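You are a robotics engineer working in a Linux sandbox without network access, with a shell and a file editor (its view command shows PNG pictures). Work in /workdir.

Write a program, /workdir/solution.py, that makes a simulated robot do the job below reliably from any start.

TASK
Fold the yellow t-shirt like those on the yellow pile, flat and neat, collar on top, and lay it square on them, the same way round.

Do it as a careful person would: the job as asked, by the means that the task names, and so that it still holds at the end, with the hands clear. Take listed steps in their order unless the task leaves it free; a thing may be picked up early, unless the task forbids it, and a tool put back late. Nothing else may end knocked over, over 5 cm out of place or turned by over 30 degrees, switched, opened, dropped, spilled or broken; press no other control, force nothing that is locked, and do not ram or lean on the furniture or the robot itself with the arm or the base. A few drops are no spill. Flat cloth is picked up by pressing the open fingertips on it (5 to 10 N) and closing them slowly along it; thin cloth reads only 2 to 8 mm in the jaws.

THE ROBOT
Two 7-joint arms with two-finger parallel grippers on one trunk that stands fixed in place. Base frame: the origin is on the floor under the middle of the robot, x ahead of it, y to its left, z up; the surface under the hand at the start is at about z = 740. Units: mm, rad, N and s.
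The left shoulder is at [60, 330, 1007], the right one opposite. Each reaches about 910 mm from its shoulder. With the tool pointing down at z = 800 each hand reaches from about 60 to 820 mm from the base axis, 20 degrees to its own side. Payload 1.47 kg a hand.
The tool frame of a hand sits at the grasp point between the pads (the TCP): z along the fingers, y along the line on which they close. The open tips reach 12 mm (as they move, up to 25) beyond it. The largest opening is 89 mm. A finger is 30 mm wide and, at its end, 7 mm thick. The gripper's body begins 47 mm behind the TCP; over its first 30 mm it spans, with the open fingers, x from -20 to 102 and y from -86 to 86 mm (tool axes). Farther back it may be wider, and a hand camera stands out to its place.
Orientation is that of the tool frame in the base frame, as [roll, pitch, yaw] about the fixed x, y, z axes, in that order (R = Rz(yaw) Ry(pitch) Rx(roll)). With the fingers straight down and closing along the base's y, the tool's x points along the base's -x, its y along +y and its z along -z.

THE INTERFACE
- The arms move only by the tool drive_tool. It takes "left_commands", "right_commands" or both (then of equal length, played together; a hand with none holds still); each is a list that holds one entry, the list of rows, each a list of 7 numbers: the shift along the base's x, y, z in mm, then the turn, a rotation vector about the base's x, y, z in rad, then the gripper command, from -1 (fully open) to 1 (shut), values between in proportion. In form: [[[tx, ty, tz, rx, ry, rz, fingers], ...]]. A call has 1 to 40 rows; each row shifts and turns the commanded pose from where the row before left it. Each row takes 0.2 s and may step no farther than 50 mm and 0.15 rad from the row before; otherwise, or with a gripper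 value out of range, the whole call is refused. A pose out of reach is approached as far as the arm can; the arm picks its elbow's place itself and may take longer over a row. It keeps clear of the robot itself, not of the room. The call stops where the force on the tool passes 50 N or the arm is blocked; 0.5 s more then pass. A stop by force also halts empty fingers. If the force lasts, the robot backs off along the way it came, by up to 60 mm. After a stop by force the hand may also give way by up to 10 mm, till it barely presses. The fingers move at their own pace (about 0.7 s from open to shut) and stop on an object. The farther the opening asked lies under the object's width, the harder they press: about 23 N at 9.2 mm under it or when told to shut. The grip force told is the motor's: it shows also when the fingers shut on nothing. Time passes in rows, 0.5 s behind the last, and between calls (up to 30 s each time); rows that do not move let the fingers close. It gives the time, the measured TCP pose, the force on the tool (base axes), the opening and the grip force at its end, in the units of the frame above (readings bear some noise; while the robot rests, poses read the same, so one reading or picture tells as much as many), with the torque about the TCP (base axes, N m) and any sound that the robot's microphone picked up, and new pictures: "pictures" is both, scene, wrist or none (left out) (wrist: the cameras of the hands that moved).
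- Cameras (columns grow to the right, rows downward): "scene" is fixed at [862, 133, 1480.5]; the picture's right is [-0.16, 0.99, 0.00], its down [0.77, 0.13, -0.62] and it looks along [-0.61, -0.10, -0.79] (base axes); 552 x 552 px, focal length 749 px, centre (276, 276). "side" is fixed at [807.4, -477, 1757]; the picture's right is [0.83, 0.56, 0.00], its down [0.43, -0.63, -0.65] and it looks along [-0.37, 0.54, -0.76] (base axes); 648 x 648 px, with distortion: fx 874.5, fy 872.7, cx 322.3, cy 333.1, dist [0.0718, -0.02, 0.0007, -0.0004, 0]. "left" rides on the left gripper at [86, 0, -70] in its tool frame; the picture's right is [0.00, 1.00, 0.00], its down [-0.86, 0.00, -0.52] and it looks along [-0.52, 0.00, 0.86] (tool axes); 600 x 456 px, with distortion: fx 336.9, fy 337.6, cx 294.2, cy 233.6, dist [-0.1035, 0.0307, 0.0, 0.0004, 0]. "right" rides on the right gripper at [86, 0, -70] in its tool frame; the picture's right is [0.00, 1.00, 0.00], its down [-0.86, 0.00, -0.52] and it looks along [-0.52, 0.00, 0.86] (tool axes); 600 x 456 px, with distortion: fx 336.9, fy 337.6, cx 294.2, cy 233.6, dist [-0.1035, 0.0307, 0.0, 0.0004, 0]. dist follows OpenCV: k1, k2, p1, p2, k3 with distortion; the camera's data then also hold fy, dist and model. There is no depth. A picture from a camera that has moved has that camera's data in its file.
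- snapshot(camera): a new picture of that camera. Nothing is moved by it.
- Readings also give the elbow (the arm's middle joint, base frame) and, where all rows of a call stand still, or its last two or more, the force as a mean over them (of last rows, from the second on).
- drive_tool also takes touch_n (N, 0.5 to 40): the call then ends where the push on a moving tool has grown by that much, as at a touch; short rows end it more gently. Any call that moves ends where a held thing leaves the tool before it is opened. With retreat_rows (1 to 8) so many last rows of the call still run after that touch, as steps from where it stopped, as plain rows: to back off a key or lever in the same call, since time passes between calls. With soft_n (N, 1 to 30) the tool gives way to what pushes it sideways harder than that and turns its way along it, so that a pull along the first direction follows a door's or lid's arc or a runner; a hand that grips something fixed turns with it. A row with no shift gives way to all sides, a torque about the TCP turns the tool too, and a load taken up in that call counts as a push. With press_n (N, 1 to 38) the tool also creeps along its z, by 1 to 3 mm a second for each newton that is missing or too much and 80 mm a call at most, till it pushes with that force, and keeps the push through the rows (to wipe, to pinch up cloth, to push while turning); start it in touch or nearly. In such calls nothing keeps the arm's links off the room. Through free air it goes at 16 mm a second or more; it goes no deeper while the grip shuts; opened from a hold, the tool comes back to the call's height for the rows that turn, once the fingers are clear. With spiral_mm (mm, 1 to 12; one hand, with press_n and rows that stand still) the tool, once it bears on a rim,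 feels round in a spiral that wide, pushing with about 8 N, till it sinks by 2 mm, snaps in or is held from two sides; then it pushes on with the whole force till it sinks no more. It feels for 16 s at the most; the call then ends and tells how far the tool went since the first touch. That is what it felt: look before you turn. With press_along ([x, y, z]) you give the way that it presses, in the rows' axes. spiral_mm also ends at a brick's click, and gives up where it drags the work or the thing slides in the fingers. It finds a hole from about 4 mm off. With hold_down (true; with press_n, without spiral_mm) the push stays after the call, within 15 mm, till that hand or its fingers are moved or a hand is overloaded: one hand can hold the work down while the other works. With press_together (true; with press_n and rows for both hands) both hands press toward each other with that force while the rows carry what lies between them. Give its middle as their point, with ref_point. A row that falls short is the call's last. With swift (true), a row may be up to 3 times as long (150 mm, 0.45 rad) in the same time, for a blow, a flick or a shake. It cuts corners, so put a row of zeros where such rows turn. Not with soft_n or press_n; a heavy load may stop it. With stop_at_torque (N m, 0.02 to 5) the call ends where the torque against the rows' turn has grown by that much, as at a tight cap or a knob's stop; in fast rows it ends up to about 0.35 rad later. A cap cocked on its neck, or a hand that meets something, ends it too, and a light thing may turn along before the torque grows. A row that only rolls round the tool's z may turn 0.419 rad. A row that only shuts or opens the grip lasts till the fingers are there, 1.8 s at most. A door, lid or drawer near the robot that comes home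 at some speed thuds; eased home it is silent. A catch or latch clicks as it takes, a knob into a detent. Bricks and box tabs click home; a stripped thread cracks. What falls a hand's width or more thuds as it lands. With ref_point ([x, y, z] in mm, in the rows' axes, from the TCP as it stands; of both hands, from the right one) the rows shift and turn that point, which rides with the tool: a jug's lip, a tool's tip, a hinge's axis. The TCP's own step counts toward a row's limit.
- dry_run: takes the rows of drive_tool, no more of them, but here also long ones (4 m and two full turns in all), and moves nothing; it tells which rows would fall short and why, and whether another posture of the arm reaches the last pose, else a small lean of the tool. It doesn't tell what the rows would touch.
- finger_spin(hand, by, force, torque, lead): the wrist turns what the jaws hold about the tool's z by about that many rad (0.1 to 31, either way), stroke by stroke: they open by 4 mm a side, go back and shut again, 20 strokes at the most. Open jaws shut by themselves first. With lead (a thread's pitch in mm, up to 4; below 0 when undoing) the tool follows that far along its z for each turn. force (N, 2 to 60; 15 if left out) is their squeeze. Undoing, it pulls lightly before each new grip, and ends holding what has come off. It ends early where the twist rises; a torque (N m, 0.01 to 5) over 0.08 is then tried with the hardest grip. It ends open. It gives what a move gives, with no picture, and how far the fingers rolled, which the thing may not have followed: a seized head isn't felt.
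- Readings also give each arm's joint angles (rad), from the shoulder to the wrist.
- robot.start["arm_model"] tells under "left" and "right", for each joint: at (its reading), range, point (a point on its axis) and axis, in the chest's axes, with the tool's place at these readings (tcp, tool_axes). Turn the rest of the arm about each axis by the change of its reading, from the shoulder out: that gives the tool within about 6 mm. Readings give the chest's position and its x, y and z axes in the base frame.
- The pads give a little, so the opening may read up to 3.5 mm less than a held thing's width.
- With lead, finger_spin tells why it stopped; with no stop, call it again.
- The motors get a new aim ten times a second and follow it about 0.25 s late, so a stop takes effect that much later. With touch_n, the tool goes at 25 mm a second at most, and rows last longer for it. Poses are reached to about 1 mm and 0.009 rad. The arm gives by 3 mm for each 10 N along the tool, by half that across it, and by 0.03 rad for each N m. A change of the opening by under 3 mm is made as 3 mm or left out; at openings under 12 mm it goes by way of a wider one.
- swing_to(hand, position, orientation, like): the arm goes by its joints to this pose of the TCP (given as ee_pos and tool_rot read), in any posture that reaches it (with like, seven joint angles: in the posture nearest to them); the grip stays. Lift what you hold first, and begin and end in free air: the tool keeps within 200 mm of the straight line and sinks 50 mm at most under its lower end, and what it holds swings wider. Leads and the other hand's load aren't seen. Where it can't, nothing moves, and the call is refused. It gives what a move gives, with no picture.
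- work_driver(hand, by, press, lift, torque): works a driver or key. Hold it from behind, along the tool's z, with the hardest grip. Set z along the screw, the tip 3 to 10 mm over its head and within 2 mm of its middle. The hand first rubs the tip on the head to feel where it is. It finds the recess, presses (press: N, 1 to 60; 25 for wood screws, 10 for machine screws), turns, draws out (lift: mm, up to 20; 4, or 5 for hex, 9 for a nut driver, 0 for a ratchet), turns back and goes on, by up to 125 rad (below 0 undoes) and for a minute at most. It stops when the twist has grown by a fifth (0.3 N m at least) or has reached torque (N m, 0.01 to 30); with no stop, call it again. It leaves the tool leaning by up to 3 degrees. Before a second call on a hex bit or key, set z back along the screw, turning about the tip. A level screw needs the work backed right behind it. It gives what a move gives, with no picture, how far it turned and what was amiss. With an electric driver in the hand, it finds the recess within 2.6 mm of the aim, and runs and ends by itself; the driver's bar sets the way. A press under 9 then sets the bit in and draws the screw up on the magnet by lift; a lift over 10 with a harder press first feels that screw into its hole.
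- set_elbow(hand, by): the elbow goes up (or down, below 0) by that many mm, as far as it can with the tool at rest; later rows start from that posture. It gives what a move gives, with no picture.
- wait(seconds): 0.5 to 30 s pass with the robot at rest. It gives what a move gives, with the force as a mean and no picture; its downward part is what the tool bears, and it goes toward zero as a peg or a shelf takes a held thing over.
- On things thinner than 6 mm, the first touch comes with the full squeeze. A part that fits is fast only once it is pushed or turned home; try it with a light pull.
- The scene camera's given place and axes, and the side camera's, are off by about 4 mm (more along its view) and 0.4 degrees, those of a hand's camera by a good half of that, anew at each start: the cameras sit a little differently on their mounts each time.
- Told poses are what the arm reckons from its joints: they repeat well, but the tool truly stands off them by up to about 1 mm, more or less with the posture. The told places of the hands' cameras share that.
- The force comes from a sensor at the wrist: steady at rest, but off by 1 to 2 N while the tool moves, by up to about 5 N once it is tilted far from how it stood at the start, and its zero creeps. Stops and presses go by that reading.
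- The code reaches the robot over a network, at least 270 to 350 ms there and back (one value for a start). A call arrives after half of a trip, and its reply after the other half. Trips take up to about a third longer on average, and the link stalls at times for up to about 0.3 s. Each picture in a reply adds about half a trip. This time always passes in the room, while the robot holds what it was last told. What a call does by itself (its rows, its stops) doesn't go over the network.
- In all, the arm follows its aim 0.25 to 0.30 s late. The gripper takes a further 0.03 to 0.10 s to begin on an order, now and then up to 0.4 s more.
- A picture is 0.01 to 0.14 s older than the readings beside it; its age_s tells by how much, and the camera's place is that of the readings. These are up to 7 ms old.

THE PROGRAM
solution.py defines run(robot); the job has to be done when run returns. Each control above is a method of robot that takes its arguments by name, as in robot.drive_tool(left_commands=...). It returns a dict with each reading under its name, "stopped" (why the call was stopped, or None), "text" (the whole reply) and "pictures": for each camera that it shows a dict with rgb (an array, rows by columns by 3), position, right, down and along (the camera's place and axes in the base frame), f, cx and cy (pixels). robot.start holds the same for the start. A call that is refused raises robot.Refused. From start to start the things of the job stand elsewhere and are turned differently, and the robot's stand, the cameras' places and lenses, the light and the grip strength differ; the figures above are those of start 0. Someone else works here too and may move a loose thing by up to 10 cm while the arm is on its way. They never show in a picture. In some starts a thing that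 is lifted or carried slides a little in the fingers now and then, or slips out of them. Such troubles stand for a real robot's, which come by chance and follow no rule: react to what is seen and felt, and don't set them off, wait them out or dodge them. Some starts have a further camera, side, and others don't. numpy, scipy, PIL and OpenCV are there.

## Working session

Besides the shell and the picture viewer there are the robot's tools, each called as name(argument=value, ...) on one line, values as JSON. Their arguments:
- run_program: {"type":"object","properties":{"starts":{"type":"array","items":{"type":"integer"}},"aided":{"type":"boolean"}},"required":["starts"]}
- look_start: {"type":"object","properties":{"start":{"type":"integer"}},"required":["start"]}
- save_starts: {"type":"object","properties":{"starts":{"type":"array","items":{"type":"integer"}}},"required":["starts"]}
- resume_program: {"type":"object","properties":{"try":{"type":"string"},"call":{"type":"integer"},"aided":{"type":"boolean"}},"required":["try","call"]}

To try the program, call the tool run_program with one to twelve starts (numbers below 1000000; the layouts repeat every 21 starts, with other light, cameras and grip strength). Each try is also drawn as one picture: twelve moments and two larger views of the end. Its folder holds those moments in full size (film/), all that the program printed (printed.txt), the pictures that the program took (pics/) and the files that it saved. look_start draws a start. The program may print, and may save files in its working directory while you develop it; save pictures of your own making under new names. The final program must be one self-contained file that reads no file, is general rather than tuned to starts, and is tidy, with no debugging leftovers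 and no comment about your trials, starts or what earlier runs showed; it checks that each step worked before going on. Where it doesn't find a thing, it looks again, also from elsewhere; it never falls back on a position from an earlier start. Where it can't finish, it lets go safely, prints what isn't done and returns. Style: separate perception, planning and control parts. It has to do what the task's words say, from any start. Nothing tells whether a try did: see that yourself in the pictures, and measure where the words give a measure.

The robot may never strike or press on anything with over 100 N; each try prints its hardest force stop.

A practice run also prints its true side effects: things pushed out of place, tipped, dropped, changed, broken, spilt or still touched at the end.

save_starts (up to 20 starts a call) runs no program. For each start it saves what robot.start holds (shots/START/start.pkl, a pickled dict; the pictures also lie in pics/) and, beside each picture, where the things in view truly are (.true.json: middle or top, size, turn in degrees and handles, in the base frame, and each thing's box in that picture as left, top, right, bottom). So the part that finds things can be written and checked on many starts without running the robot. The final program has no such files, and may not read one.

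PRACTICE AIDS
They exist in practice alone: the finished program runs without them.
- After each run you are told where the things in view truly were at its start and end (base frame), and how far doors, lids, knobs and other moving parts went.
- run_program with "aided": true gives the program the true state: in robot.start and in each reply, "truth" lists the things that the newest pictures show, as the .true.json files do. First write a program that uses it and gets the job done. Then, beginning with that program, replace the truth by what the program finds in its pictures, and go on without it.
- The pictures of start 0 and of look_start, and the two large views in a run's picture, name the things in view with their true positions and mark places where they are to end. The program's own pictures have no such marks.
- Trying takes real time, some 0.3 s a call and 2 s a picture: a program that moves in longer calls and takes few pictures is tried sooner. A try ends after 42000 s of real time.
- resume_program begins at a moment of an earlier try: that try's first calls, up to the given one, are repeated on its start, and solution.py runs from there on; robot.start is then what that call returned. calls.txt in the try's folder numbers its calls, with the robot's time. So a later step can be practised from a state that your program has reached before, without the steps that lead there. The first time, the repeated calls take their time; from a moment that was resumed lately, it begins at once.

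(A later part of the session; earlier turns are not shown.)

```bash
cd /workdir && ls && wc -l src/*.py && cat src/a_head.py && cat dev/v0.py dev/v4.py dev/msum.sh dev/sum.sh
```

```text
__pycache__
dev
pics
runs
shots
solution.py
src
start0
view
  122 src/a_head.py
  404 src/b_see.py
  527 src/c_plan.py
  191 src/d_ctrl.py
  391 src/e_job.py
 1635 total
"""Spread the crumpled t-shirt, fold it like those on the pile and lay it on them.

Points on the table are complex numbers, x + iy in the base frame, in mm.
A shirt's own frame has u across it and v towards its collar, written u + iv.
"""
from contextlib import suppress
from dataclasses import dataclass, replace
from itertools import permutations, product

import cv2
import numpy as np
from scipy import ndimage
from scipy.spatial import cKDTree
from scipy.spatial.distance import cdist
from scipy.spatial.transform import Rotation

P = dict(arc=150, extra=50, end=12, sleeve=0.7, takeup=10.0, takeup2=14.0, tension=3.0, layers=10.0, layers2=20.0,
         spine_h=24.0, still=5, shut=7, sweep=40.0, fold_inset=13.0, spine_open=50.0, rounds=11, pace=25, slack=6.0,
         tip_open=40.0, rise=1.0, chunk=10, start_h=10.0, over=22.0)
HANDS = ("left", "right")
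TABLE_Z = 740.0

# Right half of the flat shirt's outline, from the middle of the neck to the middle of the hem.
HALF_SHIRT = np.array([-13j, 15 - 12j, 30 - 9j, 40 - 5.5j, 49 - 0.5j, 54, 58 - 2.5j, 64 - 8j, 72 - 12.5j, 90 - 20j,
                       115 - 32j, 140 - 45j, 170 - 63j, 200 - 86j, 242 - 131j, 190 - 197j, 160 - 168j, 158 - 426j, -429j])
SHIRT_LENGTH = 428.0
HEM_HALF = 158.0

# A folded shirt of the pile, about its middle, and the red bow printed on it.
PILE_HALF = 92 + 112j
BOW_PLACE = -5.0 - 11.0j
BOW_AREA = 1450.0
PILE_HEIGHT = 41.0

# The folded shirt as it lies on the table. It gets longer by the cloth that is pinched up at its spine.
PACKET_LENGTH, PACKET_HEIGHT = 215.0, 20.0


class Setback(Exception):
    """A step did not work; the job goes on from a fresh look at the shirt."""


# ======================================================================================
# Geometry
# ======================================================================================

def unit(z):
    return z / np.maximum(np.abs(z), 1e-9)


def normed(vectors):
    return vectors / np.maximum(np.linalg.norm(vectors, axis=-1, keepdims=True), 1e-9)


def dot(a, b):
    return np.sum(a * b, -1, keepdims=True)


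def pairs(z):
    """Complex points as an array of (x, y)."""
    return np.stack([np.real(z), np.imag(z)], -1)


def in_space(z, height):
    """Complex points at a height over the table as an array of (x, y, z)."""
    return np.stack(np.broadcast_arrays(np.real(z), np.imag(z), TABLE_Z + height), -1)


def mirrored(z):
    """The same place on the other half of the shirt."""
    return -np.conj(z)


def box(half):
    """Corners of the rectangle about the origin that has this corner."""
    return np.array([half, mirrored(half), -half, np.conj(half)])


def resampled(line, step):
    """Evenly spaced points along a polyline."""
    run = np.concatenate([[0], np.cumsum(np.abs(np.diff(line)))])
    at = np.arange(0, run[-1], step)
    return np.interp(at, run, line.real) + 1j * np.interp(at, run, line.imag)


@dataclass
class Frame:
    """A place on the table: its origin and the direction of its u axis. Both may be arrays."""
    origin: complex
    turn: complex

    def world(self, local):
        return self.origin + self.turn * local

    def local(self, world):
        return (world - self.origin) / self.turn

    def __getitem__(self, index):
        return Frame(self.origin[index], self.turn[index])

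    def off(self, other):
        """How far another frame lies from this one, and by how many rad it is turned."""
        return np.abs(other.origin - self.origin), np.abs(np.angle(other.turn / self.turn))

    def is_near(self, other, distance, angle):
        gap, askew = self.off(other)
        return (gap < distance) & (askew < angle)


def frame_grid(x, y, angles):
    x, y, angles = (a.ravel() for a in np.meshgrid(x, y, angles))
    return Frame(x + 1j * y, np.exp(1j * angles))


def best_frame(local, world, weight=None):
    """The frame that brings the local points nearest to the world points (over the last axis)."""
    weight = np.ones(np.shape(local)[-1]) if weight is None else weight
    a = np.average(local, -1, weight)
    b = np.average(world, -1, weight)
    turn = unit(np.sum(weight * np.conj(local - a[..., None]) * (world - b[..., None]), -1))
    return Frame(b - turn * a, turn)

def variant(robot): P.update(rounds=12,hang=lambda j:0)
def variant(robot):
    k=layout(robot)
    P.update(rounds=9, halt=True)
    if k in (1,13): P["one_side"]=6.0
    if k in (9,): P["one_cross"]=-1.0
    if k in (10,): P["one_carry"]=-1.0
    note("variant",P["one_side"],P["one_cross"],P["one_carry"])
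for k in ${@:-$(seq 0 19)}; do echo -n "$k: "; grep -E "way |tips |folds|delivery|!!|Error|> fetch|top |push |wish|home " /tmp/mock/$k/log.txt | sed -E 's/^ +//; s/way //; s/shoulders/sh/; s/delivery /d/; s/folds /f/; s/([0-9]\.[0-9])[0-9]+/\1/g; s/F\[\(([-0-9]+),([-0-9]+)\) ([-0-9]+)\]/\1,\2@\3/g; s/wish [0-9]+ ([0-9.]+) \1$/./; s/^top.*/top/' | tr '\n' ';' | cut -c1-560; echo; done
for d in $(ls -d runs/$1_start* | sort -V); do echo -n "${d##*start}: "; grep -E "variant|^ *way |^ *tips |^form|^ *folds|^ *delivery|!! (take|spread|fold|deliver|let_go|look|fetch|find_pile|push)|> fetch|> push|^ *top |Error" $d/log.txt | grep -v "snap" | sed -E 's/^ +//; s/way //; s/shoulders/sh/; s/delivery /d/; s/folds /f/; s/left/L/; s/right/R/; s/Setback//; s/([0-9]\.[0-9])[0-9]+/\1/g; s/the shirt has been //; s/^form$/|/; s/^form/|/; s/; the commanded.*//; s/a move was stopped: stopped in//; s/F\[\(([-0-9]+),([-0-9]+)\) ([-0-9]+)\]/@\3/g; s/ None//' | tr '\n' ';' | cut -c1-${2:-520}; echo " $(grep -oE 't=[0-9.]+/[0-9]+' $d/log.txt | tail -1)"; done
```

```bash
cd /workdir && cat src/e_job.py
```

```text
# ======================================================================================
# The job
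# ======================================================================================

LOOK_HEIGHT, CLOSE_HEIGHT = 570.0, 440.0
SHOULDER_ARC, NECK_ARC = 150.0, 72.0  # how far from the middle of the neck the upper edge is taken


class Job:
    """Looks at the shirt, takes the step that its state calls for, and looks again."""

    def __init__(self, robot):
        self.table = Table()
        self.arms = Arms(robot, self.table)
        self.plan = None
        self.cloth = None
        self.near = 550 + 100j  # where to look for the shirt
        self.meant = None       # the form that the last fold was to give
        self.passes = []        # the holds by which the shirt has been spread
        self.last_grips = []    # where the hands last laid it down
        self.setbacks = 0       # in a row
        self.home = None        # where the pile stood before it was slid
        self.top = None         # how the shirt lies on the pile, in the pile's frame, once it does

    # ---- looking

    def photo_of(self, target, height=LOOK_HEIGHT):
        """A picture from above; the other hand keeps out of the way."""
        hand = looking_hand(self.table, target, height)
        self.arms.travel({h: look_pose(h, target, height) if h == hand else rest_pose(h) for h in HANDS}, WIDE_OPEN)
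        self.arms.drive({hand: [np.zeros(6)]})
        photo = self.arms.photo(hand)
        self.table.add(photo.top_view(0))
        return photo

    def survey(self):
        """Find the table and the pile, and roughly the shirt."""
        for hand in HANDS:
            self.arms.swing(hand, look_pose(hand, 540 + 0.88j * SHOULDERS[hand].imag, LOOK_HEIGHT))
        photos = [self.arms.photo(hand) for hand in HANDS]
        for photo in photos:
            self.table.add(photo.top_view(0))
        for target in (720 - 400j, 720 + 0j, 720 + 400j, 450 - 550j, 450 + 550j, 400 + 0j):
            piles = [pile for photo in photos for pile in find_piles(photo, self.table)]
            if piles:
                break
            photos.append(self.photo_of(target))
        else:
            raise Setback("the pile is not to be seen")
        self.plan = Planner(self.table, piles[0])
        cloth = Cloth(photos, self.table, self.plan.pile)
        self.near = cloth.middle if cloth.found else self.near

    def pile_in(self, photo):
        """The pile as this picture shows it, or None."""
        top = self.top or Frame(0j, 1 + 0j)
        for seen in find_piles(photo, self.table, PILE_HEIGHT + (PACKET_HEIGHT if self.top else 0)):
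            pile = Frame(seen.world(top.local(0)), seen.turn / top.turn)
            if abs(pile.origin - self.plan.pile.origin) < 140:
                return pile
        return None

    def find_pile(self):
        """Look at the pile again, as it may have been moved; gives False if something covers it."""
        for height in (CLOSE_HEIGHT, LOOK_HEIGHT):
            pile = self.pile_in(self.photo_of(self.plan.pile.origin, height))
            if pile is not None:
                self.plan.pile = pile
                return True
        return False

    def look(self):
        """See the whole shirt, from more places if one picture does not show all of it."""
        photos, target = [], self.near
        elsewhere = [450 + 0j, 500 + 400j, 500 - 400j, 800 + 200j, 800 - 200j]
        while len(photos) < 6:
            photos.append(self.photo_of(target))
            self.cloth = Cloth(photos, self.table, self.plan.pile)
            if not self.cloth.found:
                target = elsewhere[(len(photos) - 1) % len(elsewhere)]
            elif len(self.cloth.unseen) >= 5:
                target = (self.cloth.unseen[len(self.cloth.unseen) // 2] + self.cloth.middle) / 2
            else:
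                break
        if self.cloth.found:
            self.near = self.cloth.middle

    # ---- taking hold and letting go

    def inset(self):
        """How far inside its edge the cloth is taken; it varies after a setback."""
        return P["fold_inset"] + 6.0 * (self.setbacks % 3)

    def hover(self, stance, opening):
        idle = {hand: rest_pose(hand) for hand in HANDS if hand not in stance}
        above = {hand: raised(stance, HOVER + 60, 30 * unit(SHOULDERS[hand] - pose.point))[hand] for hand, pose in stance.items()}
        self.arms.travel({**above, **idle}, opening)
        self.arms.follow([raised(stance, HOVER)])

    def take(self, stance, opening=PINCH_OPEN, thickness=5.0, shift=0j):
        """Pinch the cloth, after a look from close by that it still lies there."""
        self.hover(stance, opening)
        if not all(self.cloth.still_at(self.arms.photo(hand), pose.point) for hand, pose in stance.items()):
            raise Setback("the shirt has been moved")
        self.arms.pinch(stance, opening, thickness, shift)

    def put_down(self, hand):
        """Lay what one hand holds on a free part of the table."""
        pose, spot = self.arms.pose(hand), self.plan.free_spot(hand)
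        along = 1j * unit(spot - SHOULDERS[hand]) * np.sign(SHOULDERS[hand].imag)
        above = {hand: spot - 100 * along}, 430.0
        route = [({hand: pose.point}, max(pose.height, 200.0), 1)]
        route += glide(route[0][:2], above) + glide(above, ({hand: spot + 100 * along}, 50.0))
        self.near, self.meant = spot, None
        _, stances = self.plan.carry({hand: pose}, route)
        if stances:
            self.arms.follow(stances, 35)
        self.arms.lift([hand])

    def let_go(self):
        """Put down whatever still hangs in the fingers, and lift the open hands."""
        holding = [hand for hand in HANDS if self.arms.holds(hand) and self.arms.pose(hand).height > 130][:1]
        others = [hand for hand in HANDS if hand not in holding]
        with suppress(Setback, self.arms.robot.Refused):
            self.arms.lift(others)
            for hand in holding:
                self.arms.follow([{other: rest_pose(other) for other in others}])
                self.put_down(hand)
        with suppress(Setback, self.arms.robot.Refused):
            self.arms.lift(HANDS)

    def fetch(self, points, height=0.0):
        """Take the shirt with one hand at whichever of these points suits best, and put it on a free spot."""
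        cost, stance = cheapest(self.plan.pinch({hand: point}, {hand: unit(point - SHOULDERS[hand])}, height)
                                for hand in HANDS for point in points)
        if not np.isfinite(cost):
            raise Setback("the shirt is out of reach")
        self.hover(stance, P["tip_open"])
        self.arms.pinch(stance, P["tip_open"], 25.0)
        self.passes, self.last_grips = [], []
        self.put_down(*stance)

    # ---- sliding the pile

    def slide_pile(self, wish):
        """Slide the pile to where it serves a wish clearly better; gives False if it stays."""
        home = self.home or self.plan.pile
        way = self.plan.push(wish, home, self.cloth if self.cloth.found and not self.top else None)
        if way is None:
            return False
        hand, push = way
        note("push", hand, push.start, push.pile(1.0))
        stances = [{hand: pose} for pose in push.poses(hand, 9)]
        self.hover(stances[0], WIDE_OPEN)
        self.home, self.plan.pile = home, push.pile(0.5)
        self.arms.push(stances)
        self.plan.pile = push.pile(1.0)
        return True

    def return_pile(self):
        """Slide the pile towards where it stood; gives True once it is there."""
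        if self.home is None:
            return True
        self.find_pile()
        if not self.top:
            self.look()
        note("home", self.plan.pile, self.home)
        if self.plan.pile.is_near(self.home, 25, 0.2):
            return True
        moved = self.slide_pile(lambda piles: (piles.off(self.home)[0] / 15) ** 2 + (piles.off(self.home)[1] / 0.15) ** 2)
        return not moved and self.plan.pile.is_near(self.home, 45, 0.45)

    # ---- spreading

    def holds(self):
        """The holds that the shirt offers: by the shoulders and by the hem."""
        cloth, inset, holds = self.cloth, self.inset(), {}
        face = -1 if cloth.face_up else 1
        arc = NECK_ARC if self.meant else P["arc"]
        hem = cloth.hem(self.last_grips if self.passes[-1:] == ["tips"] else ())
        shoulders = cloth.shoulders(arc, hem)
        if shoulders is not None:
            holds["shoulders"] = shoulder_hold((cloth.along(shoulders) + inset * cloth.inward(shoulders))[::face], arc, inset)
        if hem is not None:
            holds["hem"] = hem_hold((np.array(hem) + unit(hem[0] - hem[1]) * both_sides(-inset - 5 + 1j * inset))[::face], inset)
        return holds

    def spread(self, flat):
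        """Lift the shirt by the best hold that it offers and lay it down flatter.

        Only the shoulders give a shirt fit for folding; the hem takes out tucks that the shoulders keep in.
        """
        holds = self.holds()
        hem_first = self.passes[-1:] == ["shoulders"] and not flat or self.passes[-2:] == 2 * ["shoulders"]
        for name in sorted(holds, reverse=not hem_first):
            if self.passes[-2:] != 2 * [name] or flat:
                cost, site, stance, flight, descent = self.plan.spreading(holds[name])
                note("way", name, cost, site)
                if np.isfinite(cost):
                    note("chosen", name)
                    self.take(stance)
                    self.passes.append(name)
                    self.plan.tried += [site] * holds[name].by_shoulders
                    return self.lay(holds[name], site, flight, descent)
        stances = self.far_tips() if self.passes[-3:] != 3 * ["tips"] else None
        return self.shake_out(stances) if stances else self.fetch(self.cloth.inner_points())

    def far_tips(self):
        """The stances that take and lift two corners of the outline, far apart and far from the last grips; or None."""
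        cloth, plan = self.cloth, self.plan
        tips = cloth.along(cloth.tips(0.55))
        grips = tips + (self.inset() + 2) * unit(cloth.middle - tips)
        merits = [0.05 * np.sum(np.abs(MAP[cloth.mask] - tip) < 40) + 0.5 * min((abs(tip - grip) for grip in self.last_grips), default=0)
                  for tip in tips]
        ways = []
        for i, j in permutations(range(len(tips)), 2):
            span = abs(grips[i] - grips[j])
            cost = 15 * plan.pair_cost(grips[i], grips[j]) - min(span, 300) - merits[i] - merits[j]
            if span > 150 and np.isfinite(cost):
                ways.append((cost, span, {"left": grips[i], "right": grips[j]}))
        for _, span, points in sorted(ways, key=lambda way: way[0])[:8]:
            rise = plan.rise(points, span, 490.0)
            apart = plan.rise(points, 440.0, 490.0)[-1][:2]
            _, stances = plan.handle(points, unit(points["left"] - points["right"]), rise + [(*apart, 1)])
            if stances:
                return stances[:-1]
        return None

    def shake_out(self, stances):
        """Lift the shirt by two corners of its outline, stretch it and lay it down."""
        self.take(stances[0], P["tip_open"], 8.0)
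        self.passes.append("tips")
        self.meant = None
        self.arms.carry(stances[1:], 35)
        hold = loose_hold(self.stretch(stances[-1]) / 2)
        cost, site, flight, descent = self.plan.spreading_held(hold, self.arms.stance())
        note("tips", cost, site, float(hold.place.real))
        if not np.isfinite(cost):
            raise Setback("there is no room to lay the shirt down")
        self.lay(hold, site, flight, descent)

    def stretch(self, stance):
        """Draw the hands apart until the cloth is taut; gives how far apart they may be."""
        middle = (stance["left"].point + stance["right"].point) / 2
        apart = {"left": raised(stance, 0, middle + 255j - stance["left"].point)["left"],
                 "right": raised(stance, 0, middle - 255j - stance["right"].point)["right"]}
        taut = self.arms.follow([apart], 5, touch=2.4)
        if not all(self.arms.holds(hand) for hand in HANDS):
            raise Setback("the cloth slipped out of the fingers")
        return abs(self.arms.pose("left").point - self.arms.pose("right").point) - (14 if taut else 0)

    def lay(self, hold, site, flight, descent):
        """Let the hanging shirt touch the table with its lower end, and draw it out flat."""
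        self.near, self.meant = site.world(hold.footprint.mean()), None
        self.arms.carry(flight, [35] * (len(flight) - 1) + [20])
        P.get("hang", print)(self)
        self.arms.carry(descent, P["pace"])
        self.arms.release(descent[-1], site.turn * hold.lead)
        self.last_grips = [pose.point for pose in descent[-1].values()]

    # ---- folding

    def next_folds(self, form):
        """The folds that may come next, with the forms that they give."""
        cloth, frame, inset = self.cloth, form.frame, self.inset()
        if len(form.folded) == 2:
            return [(cross_fold([cloth.corner_grip(frame, side, 20 + 1j * inset) for side in (1, -1)]), form)]
        line = PILE_HALF.real + np.clip(sum(PILE_HALF.real - reach for reach in form.folded.values()) * 0.6, -8, 8)
        return [(side_fold(side, cloth.corner_grip(frame, side, inset + 18j), cloth.sleeve_grip(frame, side, inset + 3), line),
                 replace(form, folded={**form.folded, side: line})) for side in (1, -1) if side not in form.folded]

    def fold(self, form):
        """Make the next fold; gives False if the hands cannot make all that are to come where the shirt lies."""
        ways = [(*self.plan.fold(fold, form.frame), fold, meant) for fold, meant in self.next_folds(form)]
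        note("folds", [way[0] for way in ways])
        cost, stances, fold, meant = max(ways, key=lambda way: way[0])
        if not form.folded:
            cost += self.plan.fold(USUAL_FOLDS[-1], form.frame)[0] + self.plan.hold_cost(form.frame, USUAL_SPINE, 1)
        if not np.isfinite(cost):
            return False
        across = form.frame.turn * fold.across
        self.take(stances[0], thickness=fold.layers / 2, shift=across * PINCH_OPEN / 2)
        self.meant = meant
        self.arms.carry(stances[1:], 15)
        self.arms.release(stances[-1], across)
        return True

    # ---- laying it on the pile

    def deliver(self, form):
        """Lift the folded shirt by its spine and lay it on the pile; gives False if it is out of reach."""
        middle = (form.folded[1] - form.folded[-1]) / 2
        grips = np.array([self.cloth.corner_grip(form.frame, side, 24 + 1j * (self.inset() + 5)) for side in (1, -1)]) - middle
        cost, pinch, flight, descent = self.plan.delivery(Frame(form.frame.world(middle), form.frame.turn), grips, form.length)
        note("delivery", cost)
        if not np.isfinite(cost):
            return False
        self.take(pinch[0], P["spine_open"], PACKET_HEIGHT)
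        self.arms.carry(flight, 30)
        self.meant, self.passes = None, []
        if self.pile_moved():
            over = self.plan.landing(grips, form.length)[0]
            now = {hand: pose.point for hand, pose in flight[-1].items()}, over[1]
            _, descent = self.plan.carry(flight[-1], glide(now, over) + self.plan.descent(grips, form.length))
            if not descent:
                raise Setback("the pile has been moved out of reach")
        self.arms.carry(descent, 15)
        self.arms.release(descent[-1], -1j * self.plan.pile.turn)
        return True

    def pile_moved(self):
        """Whether the cameras of the hands that hang over the pile see it in a new place."""
        piles = [pile for pile in (self.pile_in(self.arms.photo(hand)) for hand in HANDS) if pile is not None]
        note("piles", [self.plan.pile.local(pile.origin) for pile in piles])
        moved = bool(piles) and all(abs(pile.origin - self.plan.pile.origin) > 12 for pile in piles)
        if moved:
            self.plan.pile = Frame(np.mean([pile.origin for pile in piles]), unit(np.mean([pile.turn for pile in piles])))
        return moved

    def lies_on_pile(self):
        """Whether the shirt on top of the pile shows its print in the right place and keeps within the edges."""
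        pile = self.plan.pile
        for height in (CLOSE_HEIGHT, LOOK_HEIGHT):
            photo = self.photo_of(pile.origin, height)
            for top in find_piles(photo, self.table, PILE_HEIGHT + PACKET_HEIGHT):
                off, askew = pile.local(top.origin), np.angle(top.turn / pile.turn)
                note("top", off, float(np.degrees(askew)), [overhang(photo, self.table, pile, a) for a in (5, 10, 15, 20)])
                if max(abs(off.real), abs(off.imag)) < 24 and abs(askew) < 0.2 and overhang(photo, self.table, pile, 22) < 200 or P.get("halt"):
                    self.top = Frame(off, top.turn / pile.turn)
                    return True
        return False

    def take_off_pile(self):
        self.fetch(self.plan.pile.world(np.array([0, 50j, -50j])), PILE_HEIGHT)

    # ---- one step after the other

    def advance(self):
        """Look, and take the next step; gives True once the shirt lies on the pile."""
        if self.plan is None:
            self.survey()
        self.find_pile()
        self.look()
        if not self.cloth.found:
            self.take_off_pile()
            return False
        form = self.cloth.form(self.meant)
        note("form", *([form.frame, form.length, str({k: round(float(v)) for k, v in form.folded.items()})] if form else []))
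        if form is not None and not self.cloth.face_up and self.setbacks < 4:
            if not form.doubled:
                if self.fold(form):
                    return False
            elif self.slide_pile(self.plan.landing_cost):
                return False
            elif self.deliver(form):
                if self.lies_on_pile():
                    return True
                self.take_off_pile()
                return False
        if self.setbacks % 3 == 2 or self.meant and len(self.meant.folded) == 2 and self.cloth.area < 60000:
            self.fetch(self.cloth.inner_points())
        elif self.setbacks or not self.slide_pile(self.plan.room_cost):
            self.spread(form is not None and not form.folded)
        return False

    def repeat(self, step, most):
        """Take a step again and again, also after setbacks, until it tells that its work is done."""
        self.setbacks = 0
        for _ in range(most):
            try:
                if step():
                    return True
                self.setbacks = 0
            except (Setback, self.arms.robot.Refused) as trouble:
                print("Setback:", trouble)
                self.setbacks += 1
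                self.let_go()
        return False


def run(robot):
    job = Job(robot)
    folded = job.repeat(job.advance, P["rounds"])
    returned = job.repeat(job.return_pile, 5)
    if not folded:
        print("Not done: the shirt does not lie folded on the pile.")
    if not returned:
        print("Not done: the pile does not stand where it stood.")
    if folded and returned:
        print("Done: the shirt lies folded on the pile.")
```

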